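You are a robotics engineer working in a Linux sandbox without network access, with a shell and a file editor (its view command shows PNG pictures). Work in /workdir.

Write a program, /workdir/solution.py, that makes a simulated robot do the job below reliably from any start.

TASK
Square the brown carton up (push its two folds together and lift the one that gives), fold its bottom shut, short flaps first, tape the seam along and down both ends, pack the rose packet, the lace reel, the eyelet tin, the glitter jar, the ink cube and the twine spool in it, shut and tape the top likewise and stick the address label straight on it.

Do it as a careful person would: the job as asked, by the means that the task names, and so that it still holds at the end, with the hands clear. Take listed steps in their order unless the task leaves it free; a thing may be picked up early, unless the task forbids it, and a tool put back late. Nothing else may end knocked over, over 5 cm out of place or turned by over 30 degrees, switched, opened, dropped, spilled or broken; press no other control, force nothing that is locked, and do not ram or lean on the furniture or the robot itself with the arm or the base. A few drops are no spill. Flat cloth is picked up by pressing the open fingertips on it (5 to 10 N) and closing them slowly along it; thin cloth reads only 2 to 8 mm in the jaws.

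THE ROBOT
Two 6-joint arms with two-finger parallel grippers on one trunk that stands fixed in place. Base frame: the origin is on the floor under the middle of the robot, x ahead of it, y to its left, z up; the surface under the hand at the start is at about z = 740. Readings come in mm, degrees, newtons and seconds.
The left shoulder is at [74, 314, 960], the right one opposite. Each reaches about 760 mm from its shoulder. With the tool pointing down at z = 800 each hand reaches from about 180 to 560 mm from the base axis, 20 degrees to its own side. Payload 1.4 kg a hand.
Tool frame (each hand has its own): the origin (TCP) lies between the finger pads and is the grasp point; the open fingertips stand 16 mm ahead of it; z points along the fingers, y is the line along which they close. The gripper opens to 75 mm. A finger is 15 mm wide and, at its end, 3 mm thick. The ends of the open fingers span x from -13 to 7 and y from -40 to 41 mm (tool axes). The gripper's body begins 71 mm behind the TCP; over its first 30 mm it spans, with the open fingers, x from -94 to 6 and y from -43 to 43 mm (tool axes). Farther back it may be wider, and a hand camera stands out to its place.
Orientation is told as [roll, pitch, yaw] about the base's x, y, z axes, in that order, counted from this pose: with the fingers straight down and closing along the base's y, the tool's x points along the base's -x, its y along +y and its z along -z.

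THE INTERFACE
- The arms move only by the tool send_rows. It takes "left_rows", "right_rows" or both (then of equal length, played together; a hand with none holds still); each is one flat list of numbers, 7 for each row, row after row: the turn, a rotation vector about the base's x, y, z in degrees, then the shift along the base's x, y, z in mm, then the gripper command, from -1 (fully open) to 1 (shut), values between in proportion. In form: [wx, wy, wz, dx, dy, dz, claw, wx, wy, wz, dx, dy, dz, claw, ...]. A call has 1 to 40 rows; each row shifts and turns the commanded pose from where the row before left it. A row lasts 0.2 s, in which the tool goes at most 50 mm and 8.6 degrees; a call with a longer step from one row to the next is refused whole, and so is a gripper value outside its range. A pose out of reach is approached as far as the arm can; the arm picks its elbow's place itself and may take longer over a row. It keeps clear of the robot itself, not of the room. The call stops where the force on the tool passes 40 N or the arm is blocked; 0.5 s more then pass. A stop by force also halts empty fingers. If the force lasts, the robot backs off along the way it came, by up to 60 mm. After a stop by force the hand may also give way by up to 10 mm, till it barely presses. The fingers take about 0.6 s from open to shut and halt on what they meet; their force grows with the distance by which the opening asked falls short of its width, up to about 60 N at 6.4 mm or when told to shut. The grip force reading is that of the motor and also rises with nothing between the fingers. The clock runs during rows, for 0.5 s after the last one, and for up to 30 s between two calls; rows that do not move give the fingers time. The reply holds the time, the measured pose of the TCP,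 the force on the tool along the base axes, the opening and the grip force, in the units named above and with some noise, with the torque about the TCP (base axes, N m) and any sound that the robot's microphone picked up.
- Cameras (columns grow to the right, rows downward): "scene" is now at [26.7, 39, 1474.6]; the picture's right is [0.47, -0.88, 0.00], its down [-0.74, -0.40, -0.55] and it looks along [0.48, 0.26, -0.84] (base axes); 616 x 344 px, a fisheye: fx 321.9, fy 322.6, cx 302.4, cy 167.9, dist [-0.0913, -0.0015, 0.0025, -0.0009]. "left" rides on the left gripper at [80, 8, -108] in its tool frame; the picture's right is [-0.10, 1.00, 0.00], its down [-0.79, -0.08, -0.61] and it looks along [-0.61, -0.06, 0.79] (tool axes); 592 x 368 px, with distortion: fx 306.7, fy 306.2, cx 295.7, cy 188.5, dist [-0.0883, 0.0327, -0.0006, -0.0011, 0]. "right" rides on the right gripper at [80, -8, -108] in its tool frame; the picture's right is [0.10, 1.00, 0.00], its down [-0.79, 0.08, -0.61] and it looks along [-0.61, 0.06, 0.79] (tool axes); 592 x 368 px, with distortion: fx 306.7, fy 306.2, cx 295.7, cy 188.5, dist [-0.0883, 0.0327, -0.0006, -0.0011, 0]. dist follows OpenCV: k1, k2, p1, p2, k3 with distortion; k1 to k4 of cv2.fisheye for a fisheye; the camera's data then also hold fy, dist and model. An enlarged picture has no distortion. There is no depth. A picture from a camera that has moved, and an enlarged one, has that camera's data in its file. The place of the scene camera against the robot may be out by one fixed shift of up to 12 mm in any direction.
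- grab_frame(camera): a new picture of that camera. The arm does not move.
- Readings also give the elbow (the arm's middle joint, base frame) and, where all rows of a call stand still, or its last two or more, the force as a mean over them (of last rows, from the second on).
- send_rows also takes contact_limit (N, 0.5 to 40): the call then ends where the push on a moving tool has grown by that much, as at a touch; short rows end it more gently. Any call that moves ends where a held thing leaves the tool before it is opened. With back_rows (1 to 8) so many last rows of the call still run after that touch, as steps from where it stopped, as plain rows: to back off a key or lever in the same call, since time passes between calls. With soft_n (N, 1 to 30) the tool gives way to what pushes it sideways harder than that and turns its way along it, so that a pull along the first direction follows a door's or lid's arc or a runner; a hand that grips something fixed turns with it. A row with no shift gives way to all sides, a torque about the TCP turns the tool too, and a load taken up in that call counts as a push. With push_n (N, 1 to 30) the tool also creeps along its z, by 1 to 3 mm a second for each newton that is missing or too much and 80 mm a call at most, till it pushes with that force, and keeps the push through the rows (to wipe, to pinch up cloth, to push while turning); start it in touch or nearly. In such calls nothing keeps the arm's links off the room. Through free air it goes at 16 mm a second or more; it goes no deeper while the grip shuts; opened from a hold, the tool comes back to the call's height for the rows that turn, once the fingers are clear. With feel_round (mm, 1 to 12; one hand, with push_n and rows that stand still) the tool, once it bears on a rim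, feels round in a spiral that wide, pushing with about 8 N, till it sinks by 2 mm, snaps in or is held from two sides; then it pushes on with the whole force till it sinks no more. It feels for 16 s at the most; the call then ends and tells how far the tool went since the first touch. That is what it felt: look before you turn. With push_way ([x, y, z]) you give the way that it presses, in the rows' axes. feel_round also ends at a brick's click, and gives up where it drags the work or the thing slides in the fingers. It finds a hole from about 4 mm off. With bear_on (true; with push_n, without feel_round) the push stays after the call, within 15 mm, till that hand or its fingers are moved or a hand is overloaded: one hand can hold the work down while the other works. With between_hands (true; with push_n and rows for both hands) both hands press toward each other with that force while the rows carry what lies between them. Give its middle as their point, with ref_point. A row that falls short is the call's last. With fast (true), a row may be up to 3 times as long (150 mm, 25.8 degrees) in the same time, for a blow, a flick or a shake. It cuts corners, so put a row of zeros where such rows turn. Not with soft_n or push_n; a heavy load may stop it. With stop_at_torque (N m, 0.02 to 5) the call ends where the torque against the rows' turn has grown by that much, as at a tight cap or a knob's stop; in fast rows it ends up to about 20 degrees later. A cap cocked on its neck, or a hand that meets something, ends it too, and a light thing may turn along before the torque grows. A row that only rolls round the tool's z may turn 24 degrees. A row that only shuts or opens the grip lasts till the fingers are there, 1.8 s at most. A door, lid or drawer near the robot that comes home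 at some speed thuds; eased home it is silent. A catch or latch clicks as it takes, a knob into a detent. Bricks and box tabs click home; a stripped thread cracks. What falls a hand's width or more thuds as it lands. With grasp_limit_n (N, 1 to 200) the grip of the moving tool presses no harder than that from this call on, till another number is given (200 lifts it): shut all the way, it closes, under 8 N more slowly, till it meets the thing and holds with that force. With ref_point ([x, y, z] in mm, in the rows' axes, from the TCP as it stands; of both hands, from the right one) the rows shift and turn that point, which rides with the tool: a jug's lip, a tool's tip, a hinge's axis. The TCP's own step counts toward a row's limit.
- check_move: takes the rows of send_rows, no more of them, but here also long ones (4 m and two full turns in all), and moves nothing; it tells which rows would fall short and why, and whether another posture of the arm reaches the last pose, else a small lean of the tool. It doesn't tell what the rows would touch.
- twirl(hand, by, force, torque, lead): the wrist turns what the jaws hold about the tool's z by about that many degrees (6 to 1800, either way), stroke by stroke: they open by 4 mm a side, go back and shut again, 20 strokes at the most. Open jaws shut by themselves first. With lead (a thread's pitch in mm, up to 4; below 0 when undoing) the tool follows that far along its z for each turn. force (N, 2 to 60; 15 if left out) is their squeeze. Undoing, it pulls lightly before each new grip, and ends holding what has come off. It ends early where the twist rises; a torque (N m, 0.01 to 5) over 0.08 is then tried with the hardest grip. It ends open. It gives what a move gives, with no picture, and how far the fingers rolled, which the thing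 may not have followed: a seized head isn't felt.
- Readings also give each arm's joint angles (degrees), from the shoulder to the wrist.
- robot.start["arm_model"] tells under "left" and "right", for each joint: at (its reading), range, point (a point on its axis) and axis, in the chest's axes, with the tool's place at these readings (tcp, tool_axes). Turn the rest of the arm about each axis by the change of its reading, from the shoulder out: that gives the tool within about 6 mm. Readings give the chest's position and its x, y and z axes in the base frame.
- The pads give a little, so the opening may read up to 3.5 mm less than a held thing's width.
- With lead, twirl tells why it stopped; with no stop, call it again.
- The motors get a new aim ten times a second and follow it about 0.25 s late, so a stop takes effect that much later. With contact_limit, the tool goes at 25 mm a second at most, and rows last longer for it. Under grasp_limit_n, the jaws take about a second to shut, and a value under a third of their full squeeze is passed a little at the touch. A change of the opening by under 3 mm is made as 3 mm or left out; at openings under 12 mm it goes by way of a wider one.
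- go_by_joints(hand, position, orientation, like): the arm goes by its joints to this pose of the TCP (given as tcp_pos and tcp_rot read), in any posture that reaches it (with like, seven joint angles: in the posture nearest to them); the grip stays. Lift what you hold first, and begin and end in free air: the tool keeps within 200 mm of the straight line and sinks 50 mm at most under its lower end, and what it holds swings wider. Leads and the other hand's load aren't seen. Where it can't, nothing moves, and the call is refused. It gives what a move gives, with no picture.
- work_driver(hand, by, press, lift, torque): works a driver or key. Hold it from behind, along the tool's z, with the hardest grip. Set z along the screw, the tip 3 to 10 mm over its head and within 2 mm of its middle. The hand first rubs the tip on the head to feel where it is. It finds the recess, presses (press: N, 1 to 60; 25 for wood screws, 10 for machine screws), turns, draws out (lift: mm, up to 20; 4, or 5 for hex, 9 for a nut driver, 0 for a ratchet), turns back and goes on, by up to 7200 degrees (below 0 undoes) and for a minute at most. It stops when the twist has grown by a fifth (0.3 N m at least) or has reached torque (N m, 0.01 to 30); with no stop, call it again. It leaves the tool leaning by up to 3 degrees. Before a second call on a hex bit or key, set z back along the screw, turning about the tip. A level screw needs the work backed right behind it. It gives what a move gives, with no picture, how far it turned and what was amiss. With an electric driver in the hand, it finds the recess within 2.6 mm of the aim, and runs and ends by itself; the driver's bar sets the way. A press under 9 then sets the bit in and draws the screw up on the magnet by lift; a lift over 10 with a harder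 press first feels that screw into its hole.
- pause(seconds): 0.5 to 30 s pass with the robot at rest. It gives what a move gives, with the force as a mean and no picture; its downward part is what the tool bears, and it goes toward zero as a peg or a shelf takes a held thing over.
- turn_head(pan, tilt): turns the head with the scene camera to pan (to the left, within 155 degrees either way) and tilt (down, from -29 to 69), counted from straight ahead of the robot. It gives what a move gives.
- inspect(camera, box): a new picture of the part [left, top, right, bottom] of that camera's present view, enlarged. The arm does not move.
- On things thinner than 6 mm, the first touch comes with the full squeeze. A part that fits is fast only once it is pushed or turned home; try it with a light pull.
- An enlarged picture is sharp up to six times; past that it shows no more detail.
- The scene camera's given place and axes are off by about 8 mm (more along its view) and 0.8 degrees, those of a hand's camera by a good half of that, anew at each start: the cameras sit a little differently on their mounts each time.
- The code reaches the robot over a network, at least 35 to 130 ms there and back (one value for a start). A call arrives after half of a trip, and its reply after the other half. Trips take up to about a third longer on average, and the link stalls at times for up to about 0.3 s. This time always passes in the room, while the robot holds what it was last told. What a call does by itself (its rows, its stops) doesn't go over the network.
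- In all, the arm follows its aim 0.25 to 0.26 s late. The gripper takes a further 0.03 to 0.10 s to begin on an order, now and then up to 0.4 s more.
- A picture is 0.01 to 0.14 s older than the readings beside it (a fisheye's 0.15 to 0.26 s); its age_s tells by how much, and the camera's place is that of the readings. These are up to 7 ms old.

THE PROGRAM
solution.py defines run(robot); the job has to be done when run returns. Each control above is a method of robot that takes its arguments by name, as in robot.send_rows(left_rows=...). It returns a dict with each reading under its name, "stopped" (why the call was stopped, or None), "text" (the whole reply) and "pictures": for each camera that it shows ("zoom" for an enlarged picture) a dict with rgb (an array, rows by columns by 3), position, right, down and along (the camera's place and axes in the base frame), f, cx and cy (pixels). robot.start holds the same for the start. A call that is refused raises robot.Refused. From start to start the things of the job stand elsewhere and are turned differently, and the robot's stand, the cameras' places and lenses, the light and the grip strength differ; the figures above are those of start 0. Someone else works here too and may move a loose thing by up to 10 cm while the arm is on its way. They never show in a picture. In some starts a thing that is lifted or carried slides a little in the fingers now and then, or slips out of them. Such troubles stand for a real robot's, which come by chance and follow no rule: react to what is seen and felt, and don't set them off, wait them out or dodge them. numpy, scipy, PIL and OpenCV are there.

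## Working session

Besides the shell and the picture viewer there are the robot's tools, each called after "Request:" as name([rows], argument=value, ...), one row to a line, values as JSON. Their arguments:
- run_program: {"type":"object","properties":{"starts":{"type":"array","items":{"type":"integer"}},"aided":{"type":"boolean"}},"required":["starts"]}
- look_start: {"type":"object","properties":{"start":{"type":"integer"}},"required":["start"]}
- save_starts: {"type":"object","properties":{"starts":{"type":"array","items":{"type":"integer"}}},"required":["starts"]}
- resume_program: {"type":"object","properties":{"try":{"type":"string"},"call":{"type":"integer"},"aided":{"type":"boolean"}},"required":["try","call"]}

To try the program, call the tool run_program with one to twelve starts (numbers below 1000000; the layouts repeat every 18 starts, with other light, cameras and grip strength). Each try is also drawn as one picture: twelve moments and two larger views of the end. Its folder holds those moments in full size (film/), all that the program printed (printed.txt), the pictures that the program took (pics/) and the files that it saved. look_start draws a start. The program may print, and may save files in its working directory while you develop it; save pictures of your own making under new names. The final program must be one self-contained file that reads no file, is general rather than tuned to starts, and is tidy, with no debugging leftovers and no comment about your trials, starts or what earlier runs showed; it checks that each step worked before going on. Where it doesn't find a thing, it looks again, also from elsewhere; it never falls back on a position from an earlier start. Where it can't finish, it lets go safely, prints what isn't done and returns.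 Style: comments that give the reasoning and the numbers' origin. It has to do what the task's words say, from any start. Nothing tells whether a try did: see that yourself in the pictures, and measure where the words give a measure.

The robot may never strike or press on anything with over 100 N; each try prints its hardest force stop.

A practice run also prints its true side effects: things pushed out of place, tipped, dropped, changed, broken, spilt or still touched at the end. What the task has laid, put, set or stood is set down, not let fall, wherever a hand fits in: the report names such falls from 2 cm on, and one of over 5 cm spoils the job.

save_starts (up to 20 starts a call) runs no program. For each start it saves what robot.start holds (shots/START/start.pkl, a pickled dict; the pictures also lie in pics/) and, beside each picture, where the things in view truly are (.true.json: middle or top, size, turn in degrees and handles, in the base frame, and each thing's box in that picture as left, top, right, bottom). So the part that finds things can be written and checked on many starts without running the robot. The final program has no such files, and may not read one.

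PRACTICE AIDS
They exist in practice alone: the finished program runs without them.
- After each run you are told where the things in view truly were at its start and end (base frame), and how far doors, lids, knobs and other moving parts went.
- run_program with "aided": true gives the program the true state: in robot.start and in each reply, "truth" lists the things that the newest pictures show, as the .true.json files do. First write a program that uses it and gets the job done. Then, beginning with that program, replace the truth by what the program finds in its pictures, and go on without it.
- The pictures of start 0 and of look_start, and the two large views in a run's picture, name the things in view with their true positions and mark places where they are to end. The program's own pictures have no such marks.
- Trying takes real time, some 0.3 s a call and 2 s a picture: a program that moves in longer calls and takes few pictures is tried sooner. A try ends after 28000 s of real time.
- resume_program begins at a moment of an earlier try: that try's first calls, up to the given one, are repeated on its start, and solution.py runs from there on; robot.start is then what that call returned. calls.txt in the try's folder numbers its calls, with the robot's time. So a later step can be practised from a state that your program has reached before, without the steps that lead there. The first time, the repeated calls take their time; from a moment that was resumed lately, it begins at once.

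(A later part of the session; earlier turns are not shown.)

```bash
cd /workdir; cat src/01_head.py src/02_arm.py src/03_rig.py
```

```text
"""Erects a flat carton, tapes its bottom, packs six things, tapes its top and labels it.

Units are mm, degrees and newtons, in the robot's base frame.  The program has four layers:
the arms (kinematics and an error model), the rig (moves, with collision checks), the eyes
(models fitted to pictures, which also calibrate arms and cameras) and the job's steps.
"""
import contextlib
import copy
import itertools

import cv2
import numpy as np
from scipy.ndimage import gaussian_filter1d
from scipy.spatial.transform import Rotation

EX, EY, EZ = np.eye(3)
ZERO = np.zeros(3)
TABLE = 740.0


class Trouble(Exception):
    """A step did not work out; the message says what was seen or felt."""


# ------------------------------------------------------------------------------- geometry

def vec(*values):
    return np.array(values, float)


def norm(v):
    return np.linalg.norm(v, axis=-1)


def unit(v):
    return v / norm(v)[..., None]


def spin(turn_vector):
    """Rotation matrix (or matrices) for a rotation vector in degrees."""
    return Rotation.from_rotvec(np.radians(turn_vector)).as_matrix()


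def turn(axis, degrees):
    return spin(np.multiply.outer(degrees, axis))


def turn_between(start, end):
    """Rotation vector, in degrees, that takes one set of axes to another."""
    return np.degrees(Rotation.from_matrix(end @ start.T).as_rotvec())


def sin(degrees):
    return np.sin(np.radians(degrees))


def cos(degrees):
    return np.cos(np.radians(degrees))


def heading(yaw):
    return vec(cos(yaw), sin(yaw), 0)


def yaw_of(v):
    return float(np.degrees(np.arctan2(v[1], v[0])))


def wrap(degrees, period=360):
    return (degrees + period / 2) % period - period / 2


def at_height(point, z):
    return vec(point[0], point[1], z)


def grid(*ticks):
    return np.stack(np.meshgrid(*ticks, indexing="ij"), -1).astype(float)


def tool_axes(along, camera_side):
    """Tool axes with the fingers along one direction and the camera toward another."""
    z = unit(along)
    x = unit(camera_side - (camera_side @ z) * z)
    return np.c_[x, np.cross(z, x), z]


def leaning(toward, lean, camera_side=None):
    """Fingers that point down and, by `lean`, toward a level direction; camera underneath."""
    along = toward * sin(lean) - EZ * cos(lean)
    return tool_axes(along, -toward if camera_side is None else camera_side)


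class Place:
    """A frame on the table: u along a thing, v to the left of that, z the height as it is."""

    def __init__(self, centre, yaw):
        self.centre, self.yaw = at_height(centre, 0), float(yaw)
        self.u, self.v = heading(yaw), heading(yaw + 90)
        self.axes = np.c_[self.u, self.v, EZ]

    def __call__(self, u, v, z):
        return self.centre + self.axes @ vec(u, v, z)

    def moved(self, values):
        """Shifted by x and y, and turned."""
        return Place(self.centre + at_height(values, 0), self.yaw + values[2])

    def off(self, other):
        """Distance and turn to another place."""
        return norm(other.centre - self.centre), abs(wrap(other.yaw - self.yaw))


class Block:
    """A box in space: something to keep clear of, or a plate of the carton."""

    def __init__(self, centre, axes, half):
        self.centre, self.axes, self.half = centre, axes, np.asarray(half, float)

    def distance(self, points):
        beyond = np.abs((points - self.centre) @ self.axes) - self.half
        return norm(np.maximum(beyond, 0)) + np.minimum(beyond.max(-1), 0)

    def entry(self, origin, rays):
        """How far along each ray from `origin` the box begins; infinite for a miss."""
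        start = (origin - self.centre) @ self.axes
        slope = 1 / (rays @ self.axes + 1e-12)
        a, b = (-self.half - start) * slope, (self.half - start) * slope
        near, far = np.minimum(a, b).max(-1), np.maximum(a, b).min(-1)
        return np.where((near <= far) & (near > 0), near, np.inf)


# ----------------------------------------------------------------------------------- arms

# The left arm as robot.start["arm_model"] gives it, at the joint angles REFERENCE: a point
# on each joint's axis, then the middle between the fingertips.  The right arm mirrors it.
REFERENCE = vec(0, 0, 90, 0, 90, 0)
JOINT_POINTS = vec((60, 300, 919), (80, 300, 960), (80, 300, 1224), (325, 300, 1284),
                   (399, 300, 1284), (434, 300, 1284), (581.3, 300, 1240))
TOOL_AT_REFERENCE = vec((0, 0, 1), (0, 1, 0), (-1, 0, 0))
LOWEST, HIGHEST = vec(-148, -88, 2, -88, 2, -118), vec(173, 118, 175, 88, 178, 118)
TIP_AHEAD = 16.0                      # of the TCP; all aims here are for the fingertips
FULL_OPEN = 75.0
PARKED = vec(-65, 0, 85, 80, 90, 0)   # swung outward, off the scene camera's view of the work

# Degrees per N m.  GIVE is how far a joint's reading yields to a load (measured by pressing
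# on the table); SAG is the bending beyond the reading, a first guess for the calibration.
GIVE = vec(0.1, 0.1, 0.15, 2.6, 3.8, 5.0)
SAG = vec(0.04, 0.04, 0.05, 0.3, 0.5, 0.4)
PLAY = vec(0, 0, 0, 0.17, 0.17, 0)    # degrees that the wrist's gears shift when a load turns over
LINK_MASSES = (1.47, 0.98, 0.47, 0.4, 0.8)     # kg, upper arm to gripper


class Aim:
    """Where a hand is to rest, and the force and torque that it exerts there."""

    def __init__(self, tip, axes, force=ZERO, torque=ZERO):
        self.tip, self.axes, self.force, self.torque = tip, axes, force, torque

    def pushing(self, force, point=None):
        """The same aim with one more force, exerted at `point` or else at the tips."""
        lever = ZERO if point is None else (point - self.tip) / 1000
        return Aim(self.tip, self.axes, self.force + force, self.torque + np.cross(lever, force))

    def shifted(self, shift):
        return Aim(self.tip + shift, self.axes, self.force, self.torque)

    def back(self, distance):
        return Aim(self.tip - distance * self.axes[:, 2], self.axes)

    def slack(self):
        return Aim(self.tip, self.axes)

    def toward(self, other, share):
        def mix(a, b):
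            return a + share * (b - a)
        axes = spin(share * turn_between(self.axes, other.axes)) @ self.axes
        return Aim(mix(self.tip, other.tip), axes, mix(self.force, other.force),
                   mix(self.torque, other.torque))


def finger_offset(axes, which):
    """From the middle between the open fingertips to the tip on the tool's +y or -y side."""
    return axes @ vec(-3, 39 * which, 0)


def finger_aim(point, axes, which):
    return Aim(point - finger_offset(axes, which), axes)


class Arm:
    """One arm.  True joint angles are the readings plus offsets plus bending under load."""

    def __init__(self, name, side):
        self.name, self.side = name, side
        self.points = JOINT_POINTS * vec(1, side, 1)
        self.pivots = vec((0, 0, -side), EY, EY, EY, (0, 0, side), (-side, 0, 0))
        self.offsets, self.sag = np.zeros(6), SAG.copy()
        self.trunk = np.eye(3), ZERO  # turn and shift from the robot's own frame to the true one
        self.reading = None           # joint angles as last read
        self.told = None              # TCP and axes as last commanded
        self.aim = None
        self.trim = np.zeros(6)       # added to commands against joint friction
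        self.jaws = FULL_OPEN         # opening asked for
        self.width = FULL_OPEN        # opening as read
        self.cargo = np.zeros((0, 4))  # balls round what it carries: tool x, y, z and radius

    def chain(self, joints, as_read=False):
        """Fingertip, tool axes, joint points and joint axes, for one posture or many."""
        joints = np.asarray(joints) - REFERENCE
        turned, shift = (np.eye(3), ZERO) if as_read else self.trunk
        axes = np.broadcast_to(turned, joints.shape[:-1] + (3, 3))
        point = np.broadcast_to(turned @ self.points[0] + shift, joints.shape[:-1] + (3,))
        points, pivots = [], []
        for i in range(6):
            points.append(point)
            pivots.append(axes @ self.pivots[i])
            axes = axes @ turn(self.pivots[i], joints[..., i])
            point = point + axes @ (self.points[i + 1] - self.points[i])
        return point, axes @ TOOL_AT_REFERENCE, np.stack(points, -2), np.stack(pivots, -2)

    def solve(self, tip, axes, as_read=False):
        """Joint angles for a pose, and the degrees left to the nearest limit of reach."""
        if not as_read:
            tip, axes = (tip - self.trunk[1]) @ self.trunk[0], self.trunk[0].T @ axes
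        wrist = tip - axes @ vec(44, 0, 182.3) - at_height(self.points[0], 960)
        swing = yaw_of(wrist)
        along = turn(EZ, -swing) @ axes[:, 2]
        sideways = np.degrees(np.arcsin(np.clip(along[1], -1, 1)))
        dip = (np.degrees(np.arctan2(-along[2], along[0])) + 90) % 360 - 90
        out, up = np.hypot(*wrist[:2]) - 20 - 74 * cos(dip), wrist[2] + 74 * sin(dip)
        upper, fore = 264.0, np.hypot(245, 60)
        bend = np.arccos(np.clip((out**2 + up**2 - upper**2 - fore**2) / (2 * upper * fore), -1, 1))
        shoulder = np.degrees(np.arctan2(out, up)
                              - np.arctan2(fore * np.sin(bend), upper + fore * np.cos(bend)))
        elbow = np.degrees(bend + np.arctan2(60, 245))
        rest = (turn(EZ, swing) @ turn(EY, dip) @ turn(EZ, sideways)).T @ axes @ TOOL_AT_REFERENCE.T
        roll = np.degrees(np.arctan2(rest[2, 1], rest[1, 1]))
        joints = vec(-self.side * swing, shoulder, elbow, dip - shoulder - elbow + 90,
                     90 + self.side * sideways, -self.side * roll)
        stretch_left = (upper + fore - np.hypot(out, up)) / 2
        return joints, min((joints - LOWEST).min(), (HIGHEST - joints).min(), stretch_left)

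    def torques(self, joints, aim=None):
        """Joint torques (N m) from the arm's own weight, and from what the hand exerts."""
        tip, axes, points, pivots = self.chain(joints)
        middles = [(points[i] + points[i + 1]) / 2 for i in (1, 2, 3)]
        middles += [0.3 * points[4] + 0.7 * points[5], tip - axes @ vec(35, 0, 116)]
        weight = np.zeros((6, 3))
        for i, (mass, middle) in enumerate(zip(LINK_MASSES, middles)):
            weight[:i + 2] += np.cross(middle - points[:i + 2], -9.81 * mass * EZ) / 1000
        exerted = ZERO if aim is None else np.cross(tip - points, aim.force) / 1000 + aim.torque
        return (pivots * weight).sum(1), (pivots * exerted).sum(1)

    def error(self, load):
        """True joint angles less their readings, under these torques."""
        return self.offsets + self.sag * load + PLAY * np.tanh(load / 0.1)

    def command(self, joints, aim):
        """What to ask of the soft joints so that they truly rest at `joints` under a load."""
        weight, exerted = self.torques(joints, aim)
        return joints - self.error(weight - exerted) + GIVE * exerted + self.trim

    @property
    def load(self):
        return np.subtract(*self.torques(self.reading, self.aim))

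    @property
    def joints(self):
        return self.reading + self.error(self.load)

    @property
    def pose(self):
        return Aim(*self.chain(self.joints)[:2])

    @property
    def lag(self):
        """How far the fingertips stand from their aim."""
        return self.pose.tip - self.aim.tip

    def compliance(self):
        """Millimetres that the fingertips yield to a newton, as a matrix."""
        tip, _, points, pivots = self.chain(self.joints)
        levers = np.cross(pivots, tip - points)
        return levers.T @ (levers * np.radians(GIVE)[:, None]) / 1000

    def balls(self, joints, width=None):
        """Centres and radii of balls that cover the arm from the elbow on, with its cargo."""
        tip, axes, points, _ = self.chain(joints)
        half = (self.width if width is None else width) / 2
        hand = [(80, 8 * self.side, -124, 22), (35, 0, -124, 16), (-44, 0, -122, 38)]
        for s in (-1, 1):
            hand += [(-5, s * (half + 2), -8, 10), (-14, s * (half + 7), -35, 20),
                     (-18, s * (half + 8), -65, 23), (-62, s * (half + 8), -68, 23),
                     (-18, s * 22, -88, 25), (-70, s * 22, -88, 25)]
        hand = np.r_[vec(*hand), self.cargo]
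        elbow, wrist = points[..., 2:3, :], points[..., 3:4, :]
        forearm = elbow + vec(0, 0.35, 0.7)[:, None] * (wrist - elbow)
        in_hand = tip[..., None, :] + hand[:, :3] @ np.swapaxes(axes, -1, -2)
        return (np.concatenate([forearm, points[..., 3:, :], in_hand], -2),
                np.r_[52, 48, 46, 42, 32, 38, hand[:, 3]])

    def body_gap(self, joints):
        """Room to the robot's own base plate, mast and shoulders, as check_move reckons it."""
        tip, axes, points, _ = self.chain(joints, as_read=True)
        hand = vec((-44, 0, -126), (80, 8 * self.side, -124), (-90, 0, -76), (0, 0, 0),
                   (-44, 43, -86), (-44, -43, -86))
        centres = np.concatenate([points[..., 2:4, :].mean(-2, keepdims=True), points[..., 3:, :],
                                  tip[..., None, :] + hand @ np.swapaxes(axes, -1, -2)], -2)
        x, y, z = np.moveaxis(centres, -1, 0)
        plate = (np.hypot(np.maximum(x - 174, 0), np.maximum(z - 853, 0))
                 + np.minimum(np.maximum(x - 174, z - 853), 0))
        mast = np.hypot(x + 35, y) - 32
        shoulder = np.hypot(np.hypot(x - 60, np.abs(y) - 300), np.maximum(z - 980, 0)) - np.where(y * self.side > 0, 66, 110)
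        radii = vec(49, 33, 19, 37, 35, 16, 13, 18, 28, 28)
        return (np.minimum(np.minimum(plate, mast), shoulder) - radii).min(-1)

    def room(self, *aims):
        """The least that any of the aims leaves to a joint's limit (degrees) or the body (mm)."""
        least = np.inf
        for aim in aims:
            joints, margin = self.solve(aim.tip, aim.axes)
            if margin > 0:
                asked = self.command(joints, aim) - self.trim
                margin = min(margin, (asked - LOWEST).min(), (HIGHEST - asked).min(),
                             self.body_gap(asked) - 5)
            least = min(least, margin)
        return least


# ---------------------------------------------------------------------------------- moves

ROW_SHIFT, ROW_TURN = 45.0, 8.0       # just inside what one row of send_rows may do
CLUTTER = TABLE + 80                  # nothing that lies on the table is taller than this


def read_pose(reply, arm):
    turned = Rotation.from_euler("xyz", reply[arm.name + "_tcp_rot"], degrees=True)
    return vec(*reply[arm.name + "_tcp_pos"]), turned.as_matrix() * vec(-1, 1, -1)


class Rig:
    """Moves the two arms to aims in the true frame, and keeps track of what they were told."""

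    def __init__(self, robot):
        self.robot = robot
        self.left, self.right = self.arms = Arm("left", 1), Arm("right", -1)
        self.obstacles = {}           # name: list of Blocks that travel keeps clear of
        self.terrain = None
        self.sounds = []
        self.read(robot.start)
        for arm in self.arms:
            self.forget_aim(arm)

    def read(self, reply):
        """Takes in a reply.  Joint angles come from the TCP's pose, which is read more finely."""
        for arm in self.arms:
            point, axes = read_pose(reply, arm)
            arm.reading = arm.solve(point + TIP_AHEAD * axes[:, 2], axes, as_read=True)[0]
            arm.width = reply[arm.name + "_gripper_width"]
        self.sounds += [line for line in reply.get("text", "").splitlines() if "heard" in line]
        self.reply = reply
        return reply

    def forget_aim(self, arm, told=None):
        """After a stop the robot goes on from where the hand is, and so must we."""
        arm.told = told or read_pose(self.reply, arm)
        arm.aim, arm.trim = None, np.zeros(6)
        arm.aim = arm.pose

    def heard(self, word):
        return sum(line.count(word) for line in self.sounds)

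    def send(self, commands, **options):
        """Plays joint commands, one a row, for one arm or both; False if the robot stopped."""
        poses = {}
        for arm, joints in commands.items():
            tips, axes = arm.chain(np.array(joints), as_read=True)[:2]
            poses[arm] = [arm.told] + list(zip(tips - TIP_AHEAD * axes[..., 2], axes))
        rows = {arm: [] for arm in commands}
        for i in range(len(joints)):
            steps = {arm: np.r_[turn_between(p[i][1], p[i + 1][1]), p[i + 1][0] - p[i][0]]
                     for arm, p in poses.items()}
            parts = 1 + int(max(max(norm(s[:3]) / ROW_TURN, norm(s[3:]) / ROW_SHIFT)
                                for s in steps.values()))
            for arm, step in steps.items():
                rows[arm] += [np.r_[step / parts, 1 - 2 * arm.jaws / FULL_OPEN]] * parts
        for first in range(0, len(rows[arm]), 40):
            lists = {arm.name + "_rows": np.round(r[first:first + 40], 4).ravel().tolist()
                     for arm, r in rows.items()}
            reply = self.read(self.robot.send_rows(**lists, **options))
            if reply["stopped"] or "out of reach" in reply["text"]:
                for arm in commands:
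                    self.forget_aim(arm)
                return False
        for arm in commands:
            arm.told = poses[arm][-1]
        return True

    def follow(self, paths, step=10, rest=0, may_stop=False, **options):
        """Takes hands in straight lines through lists of aims, in time with each other."""
        commands = {arm: [] for arm in paths}
        for i in range(max(map(len, paths.values()))):
            legs = {arm: (([arm.aim] + path)[min(i, len(path))], path[min(i, len(path) - 1)])
                    for arm, path in paths.items()}
            count = 1 + int(max(max(norm(b.tip - a.tip), 3 * norm(turn_between(a.axes, b.axes)),
                                    2 * norm(b.force - a.force)) for a, b in legs.values()) / step)
            for arm, (start, end) in legs.items():
                for k in range(1, count + 1):
                    aim = start.toward(end, k / count)
                    joints, margin = arm.solve(aim.tip, aim.axes)
                    if margin < -1:
                        raise Trouble(f"the {arm.name} hand cannot reach {aim.tip.round()}")
                    commands[arm].append(np.clip(arm.command(joints, aim), LOWEST + 0.5, HIGHEST - 0.5))
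        for arm, path in paths.items():
            arm.aim = path[-1]
            commands[arm] += commands[arm][-1:] * rest
        arrived = self.send(commands, **options)
        if not arrived and not may_stop:
            raise Trouble(f"a move was cut short ({self.reply['stopped'] or 'out of reach'})")
        return arrived

    def move(self, arm, *aims, **options):
        return self.follow({arm: list(aims)}, **options)

    def shift(self, arm, shift, **options):
        return self.move(arm, arm.aim.shifted(shift), **options)

    def settle(self, *arms, within=0.7):
        """Joint friction leaves a free hand a few mm off its aim: nudge the joints until not."""
        for _ in range(4):
            off = [arm for arm in arms if norm(arm.lag) > within]
            if not off:
                return
            for arm in off:
                missing = arm.solve(arm.aim.tip, arm.aim.axes)[0] - arm.joints
                arm.trim = np.clip(arm.trim + 0.8 * missing, -3, 3)
            self.follow({arm: [arm.aim] for arm in off})

    def bear(self, arm, aim, force):
        """Presses on a surface that should lie at an aim; tells how far off it was met.

        The wrist is soft in one way only, so a hand that is told to go into a surface presses
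        far harder than meant.  Hence it touches lightly first and takes that place for its aim.
        """
        self.move(arm, aim.shifted(2 * unit(force)).pushing(3 * unit(force)), step=3, rest=1)
        self.move(arm, Aim(arm.pose.tip, aim.axes).pushing(force), step=6, rest=1)
        return arm.aim.tip - aim.tip

    def lift_off(self, arm, shift):
        """Takes the force off a hand where it stands, so that it drags nothing along, and leaves."""
        here = Aim(arm.pose.tip, arm.aim.axes)
        self.move(arm, here, here.shifted(6 * unit(shift)), step=4)
        self.move(arm, here.shifted(shift), step=25)

    def back_off(self, arm):
        """Leaves whatever a hand is touching: back along its fingers and up, as far as it reaches."""
        here = arm.pose
        if np.abs(arm.joints - PARKED).max() > 5:
            way = [here.back(back).shifted(up * EZ) for back, up in ((0, 0), (25, 5), (50, 15), (75, 40), (75, 80))]
            way = list(itertools.takewhile(lambda aim: arm.room(aim) > 0, way))
            if way:
                self.move(arm, *way, may_stop=True)

    def push_home(self, arm, most, within=2):
        """A hand that slides a load stays behind its aim: adds level force, up to `most`, till it is there."""
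        for _ in range(5):
            if norm(arm.lag[:2]) < within or norm(arm.aim.force[:2]) > most:
                return
            missing = at_height(np.linalg.solve(arm.compliance()[:2, :2], -arm.lag[:2]), 0)
            self.move(arm, arm.aim.pushing(missing * min(1, 3 / norm(missing))), rest=1)

    def grip(self, arm, opening, force=200):
        """Sets the jaws and waits for them; returns the opening as read."""
        arm.jaws = opening
        self.move(arm, arm.aim, rest=5, grasp_limit_n=force)
        return arm.width

    def wait(self, seconds):
        self.read(self.robot.pause(seconds=seconds))

    def gaps(self, arm, joints, width=None, floor=CLUTTER, ignore=()):
        """Room between an arm, in one posture or many, and each thing that it must not touch."""
        centres, radii = arm.balls(joints, width)
        other = self.right if arm is self.left else self.left
        others, other_radii = other.balls(other.joints)
        rooms = [(norm(centres[..., None, :] - others) - other_radii).min(-1), centres[..., 2] - floor]
        if self.terrain:
            rooms.append(self.terrain.distance(centres))
        rooms += [np.min([block.distance(centres) for block in blocks], 0)
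                  for name, blocks in self.obstacles.items() if blocks and name not in ignore]
        return np.stack([(room - radii).min(-1) for room in rooms] + [arm.body_gap(joints)], -1)

    def gap(self, *args, **options):
        return self.gaps(*args, **options).min(-1)

    def route(self, arm, start, end, width):
        """A free path in joint space: trees grow from both ends till they meet, then corners are cut."""
        def apart(a, b):
            return norm((a - b) * (1, 1, 1, 0.5, 0.5, 0.3))

        def passable(a, b):
            # An end of the path may lie close to the work; the margin grows away from it.
            postures = np.linspace(a, b, 3 + int(apart(a, b) / 2.5))
            allowed = [rooms + apart(postures, e)[:, None] / 3 - 1 for e, rooms in ends]
            return (self.gaps(arm, postures, width) > np.minimum(np.minimum(*allowed), 12)).all()

        def nearest(paths, posture):
            return paths[np.argmin(apart(np.array([path[-1] for path in paths]), posture))]

        ends = [(e, self.gaps(arm, e, width)) for e in (start, end)]
        if passable(start, end):
            return [start, end]
        random, trees = np.random.default_rng(0), ([[start]], [[end]])
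        for i in range(3000):
            own, other = trees[i % 2], trees[1 - i % 2]
            target = start + random.random() * (end - start) + random.normal(size=6) * random.uniform(3, 45)
            target = np.clip(target, LOWEST + 6, HIGHEST - 6)
            path = nearest(own, target)
            way = path[-1] + (target - path[-1]) * min(1, random.uniform(5, 30) / apart(target, path[-1]))
            if passable(path[-1], way):
                own.append(path + [way])
                if passable(way, nearest(other, way)[-1]):
                    corners = (own[-1] + nearest(other, way)[::-1])[::-1 if i % 2 else 1]
                    break
        else:
            raise Trouble(f"the {arm.name} arm finds no free way")
        for _ in range(40):
            i = random.integers(1, max(len(corners) - 1, 2))
            if len(corners) > 2 and passable(corners[i - 1], corners[i + 1]):
                del corners[i]
            elif len(corners) > 2:
                way = corners[i] + random.uniform(0.1, 0.5) * (corners[i + random.choice((-1, 1))] - corners[i])
                if passable(corners[i - 1], way) and passable(way, corners[i + 1]):
                    corners[i] = way
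        return corners

    def travel(self, arm, aim, opening=None):
        """Swings an arm through free air to an aim, setting the jaws on the way."""
        end, margin = arm.solve(aim.tip, aim.axes)
        if margin < 0:
            raise Trouble(f"the {arm.name} hand cannot reach {aim.tip.round()}")
        start, before = arm.joints, arm.aim
        corners = self.route(arm, start, end, max(arm.width, opening or 0))
        postures = []
        for a, b in zip(corners, corners[1:]):
            tips, axes = arm.chain(np.linspace(a, b, 9))[:2]
            swing = max(norm(turn_between(axes[i], axes[i + 1])) for i in range(8))
            count = 1 + int(8 * max(norm(np.diff(tips, axis=0)).max() / 38, swing / 7))
            postures += list(np.linspace(a, b, count + 1)[1:])
        arm.jaws = arm.jaws if opening is None else opening
        arm.aim, arm.trim = aim, np.zeros(6)
        commands = [np.clip(arm.command(joints, before.toward(aim, (i + 1) / len(postures))),
                            LOWEST + 0.5, HIGHEST - 0.5) for i, joints in enumerate(postures)]
        if not self.send({arm: commands + commands[-1:] * 2}):
            raise Trouble(f"the {arm.name} arm was stopped on its way")

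    def park(self, *arms):
        for arm in arms or self.arms:
            if np.abs(arm.joints - PARKED).max() > 5:
                self.travel(arm, Aim(*arm.chain(PARKED)[:2]))
```

```bash
cd /workdir; cat src/10_flat.py
```

```text
# ---------------------------------------------------------------- making room, squaring up

WORK_X = 395.0                        # nearer, the base plate is in the tape gun's way


class Squaring(Handling):
    """Brings the flat carton to where both hands work well, and squares it up there."""

    def choose_places(self):
        """As near and as far right as may be, for the things to be packed lie on the left."""
        for y in range(-30, 101, 10):
            # The left hand needs 25 mm of table in front of the carton, and room from the base
            # plate; the balls that stand for the hand reach some 20 mm too far that way.
            for x in np.arange(max(390, self.rig.terrain.near_edge + 162), 480, 3):
                place = Place(vec(x, y, 0), -90)
                if self.left.room(self.pin(place, -14, TABLE).pushing(-5 * EZ)) > -12:
                    break
            fold = np.array([self.fold(place, angle) + v * place.v for angle in (0, 15, 30) for v in range(-140, 141, 20)])
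            aims = [self.under_fold(place, 0, -20, 36), self.under_fold(place, 16, 20, 52)]
            if (min(block.distance(fold).min() for block in self.gun.blocks() + self.label.blocks()) > 15
                    and self.rig.terrain.distance(fold).min() > 5
                    and self.fits(self.right, aims, FULL_OPEN, ["carton"] + [item.name for item in self.items]) > 4):
                break
        self.flat_place = place
        self.work = vec(WORK_X, np.clip(y - 40, -45, 20), 0)

    def flat_footprint(self, place):
        return Block(place(WIDTH / 2, 0, TABLE), place.axes, ((LENGTH + WIDTH) / 2 + 12, FLAP + 62, 50))

    def keep_out(self):
        """Where the flat carton will slide, the left hand will stop it, and the carton will stand."""
        start, end = self.carton.place, self.flat_place
        way = [Place(start.centre + share * (end.centre - start.centre), start.yaw + share * (end.yaw - start.yaw))
               for share in np.linspace(0, 1, 5)]
        return [*map(self.flat_footprint, way), Block(end(-150, 30, TABLE), end.axes, (65, 65, 50)),
                Block(at_height(self.work, TABLE) - 400 * EY, np.eye(3), (400, 565, 50))]

    def in_the_way(self, blocks):
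        return sorted((item for item in self.items
                       if min(block.distance(item.place(0, 0, TABLE)) for block in blocks) < item.radius - 4),
                      key=lambda item: item.place.centre[1])

    def make_room(self):
        """Moves the things that are in the way; the far ones may have to wait for the carton's move."""
        self.choose_places()
        for _ in range(2):
            for item in self.in_the_way(self.keep_out()):
                self.move_aside(item, self.keep_out())
        left_over = self.in_the_way(self.keep_out()[1:5])
        if left_over:
            raise Trouble(f"the {left_over[0].name} cannot be got out of the carton's way")
        self.slide_flat_carton()
        for item in self.in_the_way(self.keep_out()):
            if not self.move_aside(item, self.keep_out()):
                raise Trouble(f"the {item.name} cannot be got out of the way")

    def see_flat_carton(self):
        """Locates the flat carton with the scene camera."""
        eyes = self.eyes
        self.rig.park()
        place = eyes.find_flat_carton()
        view = eyes.take(around=[place(u, v, TABLE) for u in (-150, 320) for v in (-165, 165)])
        values = np.zeros(3)
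        for reach in (25, 10, 4):
            edges = eyes.flat_edges(view, place.moved(values), reach)
            if len(edges[0]) < 40:
                raise Trouble("the flat carton's edges do not show")
            values = fit(lambda v: outline_misses(view, place.moved(v), edges), values, vec(30, 30, 6), reach / 3)
        self.note_carton(self.carton.but(place=place.moved(values)))
        return self.carton.place

    def slide_flat_carton(self):
        arm, goal = self.right, self.flat_place
        spots = [(WIDTH / 2 + 25, v, TABLE + 13) for v in (-70, 0)]
        for _ in range(4):
            place = self.see_flat_carton()
            distance, twist = place.off(goal)
            if distance < 7 and twist < 3:
                return
            plan = self.plan_drag(arm, "carton", place, goal, spots, FULL_OPEN)
            if plan is None:
                break
            self.rig.travel(arm, self.pressing(place, *plan).shifted(70 * EZ), FULL_OPEN)
            self.drag(arm, place, goal, plan, FULL_OPEN, 8)
        raise Trouble("the flat carton could not be slid into place")

    def fold(self, place, angle):
        """The middle of the right fold, with the tube opened by an angle."""
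        return place(LENGTH / 2 + (WIDTH + 2) * cos(angle), 0, TABLE + BOARD + WIDTH * sin(angle))

    def under_fold(self, place, angle, depth, lean, force=0):
        """The right hand's lower finger, reaching `depth` past the right fold as that rises by `angle`.

        Any force goes toward the left fold; one that went higher would only tip the whole tube.
        """
        axes = leaning(-place.u, lean, -place.v)
        fold = self.fold(place, angle) - 15 * place.v
        point = fold + axes @ vec(0, -3, depth)
        point[2] = max(point[2], TABLE + 3)
        return finger_aim(point, axes, -1).pushing(force * unit(place(-LENGTH / 2, -15, TABLE) - fold), fold)

    def at_left_fold(self, place, u, lean, z=TABLE + 6):
        return Aim(place(u, -10, z), leaning(place.u, lean, -place.v))

    def on_top_wall(self, place, angle, lean, above=0):
        """The right hand astride the upper right corner, its upper finger on the top wall."""
        point = place(50, -5, TABLE + 6 + 172 * sin(angle) + above)
        return finger_aim(point, leaning(-place.u, lean, -place.v), 1)

    def pin(self, place, depth, z):
        """The left hand's lower finger, `depth` in from the near edge of the left short flap."""
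        return finger_aim(place(35, depth - SHORT_WALL / 2 - FLAP, z + 1), leaning(place.v, 36, -place.u), -1)

    def pin_lower_layer(self):
        """Sets a left fingertip on the lower long flap, which sticks out 3.5 mm from the short one above."""
        rig, arm, place = self.rig, self.left, self.carton.place
        rig.travel(arm, self.pin(place, -14, TABLE + 75), FULL_OPEN)
        rig.move(arm, self.pin(place, -14, TABLE + 5), step=15)
        table = TABLE + rig.bear(arm, self.pin(place, -14, TABLE), -5 * EZ)[2]
        for further in (0, 4, 8):
            # The tip goes into the gap between the layers, till it nudges the carton, and then down.
            rig.move(arm, arm.aim.slack(), self.pin(place, further - 9, table + 5.5), step=3)
            rig.settle(arm)
            rig.move(arm, self.pin(place, further + 5, table + 5.5), self.pin(place, further + 7, table + BOARD), step=2)
            if rig.bear(arm, arm.aim.shifted(1.5 * place.v), -14 * EZ)[2] > -1.7:
                return
        rig.lift_off(arm, 70 * EZ)
        raise Trouble("the finger does not get on the carton's lower layer")

    def prime(self):
        """Pushing the folds together only jams a tube that lies dead flat, so the right fold is
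        first lifted a little while the lower layer is pinned.  The creases keep a third of that."""
        rig, left, right = self.rig, self.left, self.right
        place = self.carton.place
        beside = self.under_fold(place, 0, 0, 36).shifted(10 * place.u)
        rig.travel(right, beside.shifted(70 * EZ), FULL_OPEN)
        rig.move(right, beside.shifted(3 * EZ), step=15)
        beside = beside.shifted(rig.bear(right, beside.shifted(-2 * EZ), -4 * EZ)[2] * EZ)
        rig.move(right, beside.shifted(2 * EZ), step=3)
        self.pin_lower_layer()
        self.mark("pinned")
        rig.move(right, beside.shifted(-6 * place.u))
        rig.settle(right)
        lifting = [self.under_fold(place, *at).pushing(2 * (EZ - place.u)) for at in ((6, 14, 36), (14, 20, 40), (16, 22, 52))]
        rig.move(right, beside.shifted(-19 * place.u), *lifting, step=4)
        rig.wait(3)
        self.mark("primed")
        rig.follow({left: [left.aim.slack().shifted(shift) for shift in (4 * EZ, 14 * EZ - 10 * place.v)],
                    right: [right.aim.slack()]}, step=3)
        rig.shift(left, 70 * EZ - 6 * place.v, step=25)
        self.note_carton(self.carton.but(corner=15))

    def push_folds_together(self):
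        """The left hand stops the left fold, the right one pushes the right fold toward it and up."""
        rig, left, right = self.rig, self.left, self.right
        place = self.carton.place
        rig.travel(left, self.at_left_fold(place, -138, 25, TABLE + 100), 0)
        rig.move(left, self.at_left_fold(place, -138, 25, TABLE + 5), step=12)
        rig.settle(left)
        rig.move(left, self.at_left_fold(place, -124, 25, TABLE + 5).pushing(place.u), step=4)
        rig.bear(left, self.at_left_fold(place, -124, 25, TABLE + 1), -10 * EZ)
        self.mark("stop")
        stop = left.aim

        def push(aim):
            rig.follow({right: [aim], left: [stop.pushing(0.7 * norm(aim.force) * place.u)]}, step=5, rest=1)
            self.mark("push")

        def capping(angle, lean, force=0):
            return self.under_fold(place, angle, (FULL_OPEN * sin(lean) - 5) / cos(lean), lean, force)

        # The first push is the hardest, and the fold would slide up a bare finger.  So it is taken
        # into the corner between finger and palm.  Still flat, the tube stops the hand 15 mm short.
        rig.move(right, self.under_fold(place, 22, 45, 55), self.under_fold(place, 32, 60, 54), step=6)
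        for force in (5, 10, 16, 24):
            push(self.under_fold(place, 36, 84, 51, force))
            if right.lag @ place.u < 3:
                break
        else:
            raise Trouble("the carton does not open")
        rig.wait(3)
        # It outgrows the jaws.  From here on the upper fingertip lies on the top wall and keeps the
        # tube from tipping; that locks itself unless the hand is nearly upright before it pushes.
        rig.follow({right: [capping(34, lean).shifted(out * place.u) for lean, out in ((42, 4), (32, 8), (22, 10), (10, 10))],
                    left: [stop]}, step=8)
        self.mark("upright")
        for stage in ((34, 10, 10), (43, 10, 9), (54, 10, 7), (65, 12, 5)):
            push(capping(*stage))
        if right.lag @ place.u > 8:
            raise Trouble("the carton tips instead of opening")
        rig.follow({right: [capping(78, 14, 4), capping(90, 14, 3)],
                    left: [self.at_left_fold(place, -124, lean).pushing(2 * place.u) for lean in (30, 36)]}, step=6)
        self.mark("square")

    def over_bend(self):
        """Let go at 90 degrees, the tube falls back to 30.  Bent to its limit of 135, it keeps 90."""
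        rig, left, right = self.rig, self.left, self.right
        place = self.carton.place
        stages = ((91, 38, 3), (100, 45, 2), (110, 52, 0), (120, 58, -2))    # corner, left lean, right height
        rig.follow({right: [self.on_top_wall(place, angle, 12, above) for angle, _, above in stages],
                    left: [self.at_left_fold(place, -122 - 172 * cos(angle), lean) for angle, lean, _ in stages]}, step=6)
        self.mark("bent")
        rig.shift(left, -30 * place.u + 8 * EZ, step=6)
        rig.move(left, self.at_left_fold(place, -150, 58, TABLE + 70), self.at_left_fold(place, -250, 30, TABLE + 180), step=25)
        rig.move(right, self.on_top_wall(place, 128, 10), self.on_top_wall(place, 135, 8).pushing(-10 * EZ), step=5)
        rig.wait(12)
        self.mark("held")
        rig.move(right, *[self.on_top_wall(place, angle, 5) for angle in (130, 115, 90)], step=6)
        rig.shift(right, 30 * EZ + 15 * place.u, step=6)
        rig.move(right, Aim(right.aim.tip + 130 * place.u, leaning(place.v, 20)), step=25)
        self.note_carton(self.carton.but(place=Place(place(107, 0, 0), place.yaw), corner=93))

    def press_flat(self):
        """After a failed go the tube may gape; it is slid and opened only from flat."""
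        rig, arm = self.rig, self.right
        rig.park()
        self.note_carton(self.carton.but(place=self.eyes.find_flat_carton(), corner=30))
        place = self.carton.place
        plan = self.plan_drag(arm, "carton", place, place, [(WIDTH / 2 + 25, 0, TABLE + 13)], FULL_OPEN)
        if plan:
            aim = self.pressing(place, *plan)
            rig.travel(arm, aim.shifted(130 * EZ), FULL_OPEN)
            rig.move(arm, aim.shifted(3 * EZ), step=8, rest=15)
            rig.lift_off(arm, 70 * EZ)
        self.note_carton(self.carton.but(corner=2))

    def square_up(self):
        if self.carton.corner > 10:
            self.press_flat()
        self.slide_flat_carton()
        self.prime()
        self.push_folds_together()
        self.over_bend()
        corner = self.see_carton(self.carton, ["corner"]).corner
        if not 80 < corner < 102:
            raise Trouble(f"the carton's corner rests at {corner:.0f} degrees")

    def see_carton(self, expected, loose=(), park=True):
        """Locates the carton with the scene camera; `loose` names the angles that are in doubt."""
        if park:
            self.rig.park()
        corners = np.array([plate.centre + plate.axes @ (plate.half * (a, b, 0))
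                            for plate in expected.plates() for a in (-1, 1) for b in (-1, 1)])
        for reach, twist in ((20, 10), (115, 30), (170, 90)):
            margin = (reach + 15 + twist / 2) * (EX + EY)
            view = self.eyes.take(around=np.r_[corners + margin, corners - margin])
            carton = self.eyes.fit_carton(view, expected, loose, reach, twist)
            if carton:
                self.note_carton(carton)
                return carton if reach == 20 or expected.place.off(carton.place)[0] < 10 else self.see_carton(carton, loose, False)
        raise Trouble("the carton does not look as it should")

    def mark(self, word):
        pass
```

```bash
cd /workdir; cat dev2/sim.py dev2/t1.py; cat dev2/stage.py dev2/s1.py dev2/mk.py dev2/ed.py
```

```text
"planar frictionless model of the push"
exec(open('/workdir/dev2/off.py').read())
from scipy.optimize import minimize
job,D=loadjob(f'/workdir/runs/074_start1/k_room.pkl',1); P=job.carton.place; arm=job.right
def wrenchC(aim):
    q=arm.solve(aim.tip,aim.axes)[0]; tip,_,pts,piv=arm.chain(q); J=np.c_[np.cross(piv,tip-pts)@P.u,np.cross(piv,tip-pts)@EZ,piv@P.v]   # mm,mm,rad
    return J.T@(J*np.radians(GIVE)[:,None])/1000
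WAIT=[4]; R=2.0
def simulate(stages,err=(0,0,0),Ty=95,k=800,mu=0,verbose=True):
    th,ph,st=np.radians(4.8),np.radians(4),np.radians(1); d=np.zeros(3); prev=job.under_fold(P,16,22,52); out=[]
    for s in stages:
        nxt=job.under_fold(P,*s)
        for a in np.linspace(0,1,9)[1:]:
            aim=prev.toward(nxt,a); C=wrenchC(aim)+np.diag([1e-3,.2,1e-7]); K=np.linalg.inv(C); L=np.linalg.cholesky(C)
            w=vec(aim.force@P.u,aim.force[2],1000*aim.torque@P.v); lam=np.arctan2(-aim.axes[:,2]@P.u,-aim.axes[2,2])
            p0=vec((aim.tip-P(-120,0,0))@P.u,aim.tip[2]-TABLE-3.5,lam)+vec(err[0],err[1],np.radians(err[2])); cmd=p0+C@w
            th0=th
            def geo(x):
                th,ph=x[0]/100,x[1]/100; h=cmd+L@x[2:]; e=lambda a:vec(np.cos(a),np.sin(a))
                B=240*e(ph); Cc=B+170*e(ph+th); z=vec(-np.sin(h[2]),-np.cos(h[2])); y=vec(-np.cos(h[2]),np.sin(h[2]))
                lo=h[:2]-37.5*y; up=h[:2]+39*y; dep=(lo-Cc)@z; pen=[]
                pen.append(R-(Cc-lo)@y if dep>0 else R-np.linalg.norm(Cc-lo))
                pen.append(R-(lo-B)@vec(np.sin(ph+th),-np.cos(ph+th)) if dep>0 else 0); pen.append(dep+3.5-87); pen.append(3.5-(up-Cc)@vec(-np.sin(ph),np.cos(ph))); pen.append(-240*ph)
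                return th,ph,h,Cc,dep,np.maximum(pen,0)
            def E(x):
                th,ph,h,Cc,dep,pen=geo(x); dl=th-st; ce=.5*k*dl**2+Ty*np.sqrt((th-th0)**2+1e-5)
                return ce+1.1*Cc[1]/2+.5*x[2:]@x[2:]+.5*30*pen@pen
            x=minimize(E,np.r_[th*100,ph*100,d],method='BFGS',options=dict(gtol=1e-3)).x; d=x[2:]; th,ph,h,Cc,dep,pen=geo(x); st=st+(max(.5*th,st)-st)*(.03 if len(out)!=WAIT[0] else .4)
        prev=nxt; out.append((round(np.degrees(th)),round(np.degrees(ph)),dep))
        if verbose: print(s,'th %.1f ph %.1f depth %.0f lag'%(np.degrees(th),np.degrees(ph),dep),(h-p0)*(-1,1,57.3),'contacts',30*pen)
    return out
if __name__=='__main__':
    head=[(22,45,55),(30,60,55),(32,84,54,4),(32,84,54,9)]
    simulate(head+[(35,50,42,5),(37,29,30,6),(40,14,20,6),(50,14,20,5),(62,14,20,4)])
    new=head+[(30,68,45,2),(30,46,35,2),(30,29,25,4),(30,14,14,12),(38,14,14,11),(48,14,14,8),(60,13,14,6),(75,12,14,4),(90,11,14,3)]
    print(); simulate(new)
    for err in ((5,0,0),(-5,0,0),(0,4,0),(0,-4,0),(0,0,3),(0,0,-3),(-5,4,3),(5,-4,-3)): print(err,simulate(new,err,verbose=False)[3:])
__name__='x'; exec(open('/workdir/dev2/sim.py').read())
import multiprocessing as mp; __name__='__main__'
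U=job.under_fold
def uf(P,angle,depth,lean,force=0,out=0): return U(P,angle,depth,lean,force).shifted(out*P.u)
job.under_fold=uf
dep=lambda l,c=0:(75*sin(l)-5-c)/cos(l)
errs=[vec(3,-2,0)+e for e in ((0,0,0),(7,0,0),(-7,0,0),(0,5,0),(0,-5,0),(0,0,3.5),(0,0,-3.5),(-5,4,3),(5,4,3),(5,-4,-3),(-5,4,-3),(5,4,-3),(-5,-4,3))]
def ev(a):
    top,L,F,o=a
    head=[(22,45,55),(32,60,54),(37,84,50,5),(37,84,50,10),(30,dep(42),42)]
    new=head+[(t,dep(l),l,0,o) for t,l in (((28+top)/2,32),(top,22),(top,L))]+[(top,dep(L),L,F),(top+8,dep(L),L,F),(36,dep(L),L,F-2),(46,dep(L),L,9),(56,dep(L),L,7),(68,dep(L),L,5)]
    r=[simulate(new,err,verbose=False) for err in errs]
    return a,' '.join('ok' if x[-1][0]>55 and x[-1][1]<8 else 'OFF' if x[-1][2]<0 else 'LOCK' for x in r),['%d/%d/%d'%s for s in r[0][7:]]
with mp.get_context('fork').Pool(2) as p:
    for r in p.imap(ev,[(top,L,F,o) for top in (17,22) for L in (10,13) for F in (12,17) for o in (3,)]): print(*r)
ABBR=lambda n:''.join(w[0] for w in n.split()[2:])
_follow=Rig.follow
def follow(s,paths,**k):
    try: return _follow(s,paths,**k)
    finally:
        if VERBOSE[0]: log('    f',s.robot.n,*[f'{a.name[0]} {a.aim.tip} F{a.aim.force} lag{a.lag} read{vec(*s.reply[a.name+"_wrist_force"]).round()} w{a.width}' for a in paths],*s.sounds[follow.n:]); follow.n=len(s.sounds)
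follow.n=0; Rig.follow=follow; VERBOSE=[False]
def loud(f):
    def g(j):
        VERBOSE[0]=True
        try: f(j)
        finally: VERBOSE[0]=False
    return g
class Dev(TOP):
    pics=0
    def mark(s,word):
        spy=s.rig.robot
        if not spy.truth: log('  @',word,spy.n); return
        r=spy.grab_frame(camera='scene'); cv2.imwrite(f'm{spy.n:03d}_{word}.png',r['pictures']['scene']['rgb'][...,::-1]); c=spy.now.get('brown carton')
        log('  @',word,spy.n,'t%.0f'%spy.clock,*((c['centre'],c['yaw'],c['tilt']) if c else ()),*['%s=%g'%(ABBR(k),t['now']) for k,t in spy.now.items() if k.startswith('brown carton') and 'now' in t and abs(t['now'])>2 and k[13:]!='back wall'],
            *[f'| {a.name[0]} {a.lag} F{vec(*s.rig.reply[a.name+"_wrist_force"]).round()} w{a.width}' for a in s.rig.arms if np.abs(a.joints-PARKED).max()>6])
    def see_flat_carton(s):
        p=super().see_flat_carton(); log('  flat',p.centre[:2],round(p.yaw,1),s.rig.robot.now.get('brown carton',{}).get('centre')); return p
    def see_carton(s,expected,*a,**k):
        try: c=super().see_carton(expected,*a,**k)
        finally:
            if hasattr(s.eyes,'seen'):
                v,px,good=s.eyes.seen; im=v.rgb.copy()
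                for p,g in zip(px,good): cv2.circle(im,(int(p[0]+.5),int(p[1]+.5)),1,(0,255,255) if g else (255,0,0),-1)
                cv2.imwrite(f'c{s.rig.robot.n:03d}.png',im[...,::-1]); pickle.dump(freeze(dict(view=v,expected=expected,a=a,hues=s.eyes.table_hues,q=[x.reading for x in s.rig.arms])),open(f'c{s.rig.robot.n:03d}.pkl','wb')); del s.eyes.seen
        log('  see',s.rig.robot.n,c.place.centre[:2],'%.1f corner %.1f'%(c.place.yaw,c.corner),vec(*c.short),vec(*c.long),'score %.2f'%s.eyes.score,'off %.0f %.0f'%expected.place.off(c.place)); s.mark('seen'); return c
    def pick(s,g):
        ok=super().pick(g); log('  pick',g.thing.name,g.arm.name,g.pitch,ok,g.arm.width,'score %.2f'%s.eyes.score,s.rig.robot.n); return ok
    def attempt(s,step,*a,**k):
        r=super().attempt(step,*a,tries=2); log(' ok',step.__name__,s.rig.robot.n,'t%.0f'%s.rig.robot.clock); return r
    def withdraw(s):
        log(*[l.strip()[19:60] for l in traceback.format_exc().splitlines() if l.startswith('  File')][1:]); s.mark('trouble'); super().withdraw()
    def still_there(s,arm,thing):
        old=thing.place; ok=super().still_there(arm,thing)
        if not ok or thing is s.gun: log('  still',thing.name,ok,'score %.2f'%s.eyes.score,'off %.0f %.0f'%old.off(thing.place))
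        return ok
    def put(s,g,p): super().put(g,p); log('  put',p.centre[:2])
    def drag(s,arm,a,b,*k): log('  drag',a.centre[:2],round(a.yaw,1),b.centre[:2],round(b.yaw,1),k); loud(lambda j:TOP.drag(s,arm,a,b,*k))(s)
def print(*a): log('PRINT',*a)
def checkpoint(job,name):
    drop=lambda d,*k:{a:b for a,b in d.items() if a not in k}
    e=drop(vars(job.eyes),'seen'); e['latest']={}
    S=dict(job=drop(vars(job),'views','view'),rig=drop(vars(job.rig),'reply'),eyes=e,arms=[vars(a) for a in job.rig.arms],n=job.rig.robot.n,name=name,truth=job.rig.robot.truth)
    pickle.dump(freeze(S),open(f'k_{name}.pkl','wb')); log('==',name,'call',S['n'],'t%.0f'%job.rig.robot.clock)
def play(robot,stages):
    spy=Spy(robot); job=Dev(spy); t0=time.time(); first=0; stages=stages(job)
    if STATE:
        import zlib; D=restore(job,pickle.loads(zlib.decompress(base64.b64decode(STATE)))); spy.n=D['n']; first=[k for k,_ in stages].index(FIRST) if FIRST else [k for k,_ in stages].index(D['name'])+1
    try:
        for name,f in stages[first:]:
            f(job); checkpoint(job,name)
            if name==LAST: break
    except Exception: log('\n'.join([l[:200] for l in traceback.format_exc().splitlines() if l.startswith('  File') or not l.startswith(' ')][-6:])); job.mark('fail'); checkpoint(job,'fail')
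    log('real %.0f'%(time.time()-t0))
def _look(s,word):
    v=s.eyes.take(s.right); n=s.rig.robot.n; cv2.imwrite(f'h{n:03d}_{word}.png',v.rgb[...,::-1]); t=s.rig.robot.now.get('red tape gun')
    pickle.dump(freeze(dict(view=v,pose=s.right.pose,gun=t,hues=s.eyes.table_hues)),open(f'h{n:03d}.pkl','wb'))
    log('  look',word,n,'lag',s.right.lag,'w',s.right.width,*((t['centre'],t['handles'],t['yaw'],t['tilt']) if t else ()))
def _rolled(s,grip,u,z,e,F,drift):
    O,G=grip.gun_in(s.right.pose); p=s.seam(); d=(O+G@ROLLER-p(0,0,s.carton.top))@p.axes; r=s.rig
    log('   %3d %6.1f %5.1f %2d %-8s-> u %6.1f v %4.1f z %5.1f e %4.1f'%(r.robot.n,u,z,e,F,*d,np.degrees(np.arcsin(-G[2,0]))),drift,'L',s.left.lag.round(),*[l.split('heard')[1] for l in r.sounds[_rolled.n:]]); _rolled.n=len(r.sounds)
_rolled.n=0; Dev.look=_look; Dev.rolled=_rolled
def _packed(s,thing):
    v=s.eyes.take(s.left); n=s.rig.robot.n; cv2.imwrite(f'p{n:03d}.png',v.rgb[...,::-1]); box=s.crosswise(); T=s.rig.robot.now
    pickle.dump(freeze(dict(view=v,box=box,truth=T,hues=s.eyes.table_hues)),open(f'p{n:03d}.pkl','wb'))
    c=T.get('brown carton inside'); 
    if c: o=Place(vec(*(c.get('centre') or c.get('top'))),-90+wrap(c['yaw']+90,180)); log('  packed',thing.name,n,*[f"| {i.name} {(vec(*T[i.name]['centre'])-o(0,0,FLOOR+i.height/2))@o.axes} {T[i.name]['tilt']}" for i in s.items if i.name in T and norm((T[i.name]['centre']-o.centre)[:2])<130])
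Dev.packed=_packed
NAMES=['find','room','square','bottom','over','reel','tin','packet','jar','spool','cube','top','gun','label']
def show(j):
    j.rig.park(); c=j.carton; v=j.eyes.take(around=[c.place(a,b,z) for a in(-170,170) for b in(-130,130) for z in (TABLE,c.top)]); cv2.imwrite(f'z{j.rig.robot.n:03d}.png',v.rgb[...,::-1])
def run(robot):
    play(robot,lambda j:[(n,lambda j,f=f:f()) for n,(_,f) in zip(NAMES,j.steps())]+[('show',show)]+MORE)
MORE=[]
#!/usr/bin/env python3
"mk.py STAGES.py [last] [run checkpoint]: joins src and the harness into solution.py"
import sys,glob,base64,zlib,re,pickle,py_compile
a=sys.argv[1:]; src=''.join(open(f).read() for f in sorted(glob.glob('/workdir/src/[0-9]*.py')))
top=re.findall(r'^class (\w+)',src,re.M)[-1]; state=''
if len(a)>3:
    raw=open(f'/workdir/runs/{a[2]}/k_{a[3]}.pkl','rb').read(); state=base64.b64encode(zlib.compress(raw)).decode(); print('resume',a[2],'call',dict(pickle.loads(raw)[1])['n'])
d='/workdir/dev2/'
open('/workdir/solution.py','w').write(src+open(d+'spy.py').read()+f'TOP={top}\nLAST={a[1] if len(a)>1 else None!r}\nSTATE={state!r}\nFIRST={a[4] if len(a)>4 else None!r}\n'+open(d+'stage.py').read()+open(d+'s1.py').read()+(open(d+a[0]).read() if a[0]!='s1.py' else ''))
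py_compile.compile('/workdir/solution.py',doraise=True)
def sub(f,a,b,n=1):
    f=f if '/' in f else '/workdir/src/'+f
    s=open(f).read(); assert s.count(a)>=1,(f,a[:60]); open(f,'w').write(s.replace(a,b) if n==0 else s.replace(a,b,n))
def cut(f,a,z,b):
    "replace from a up to (not including) z"
    f=f if '/' in f else '/workdir/src/'+f
    s=open(f).read(); i=s.index(a); j=s.index(z,i+1) if z else len(s); open(f,'w').write(s[:i]+b+s[j:])
```

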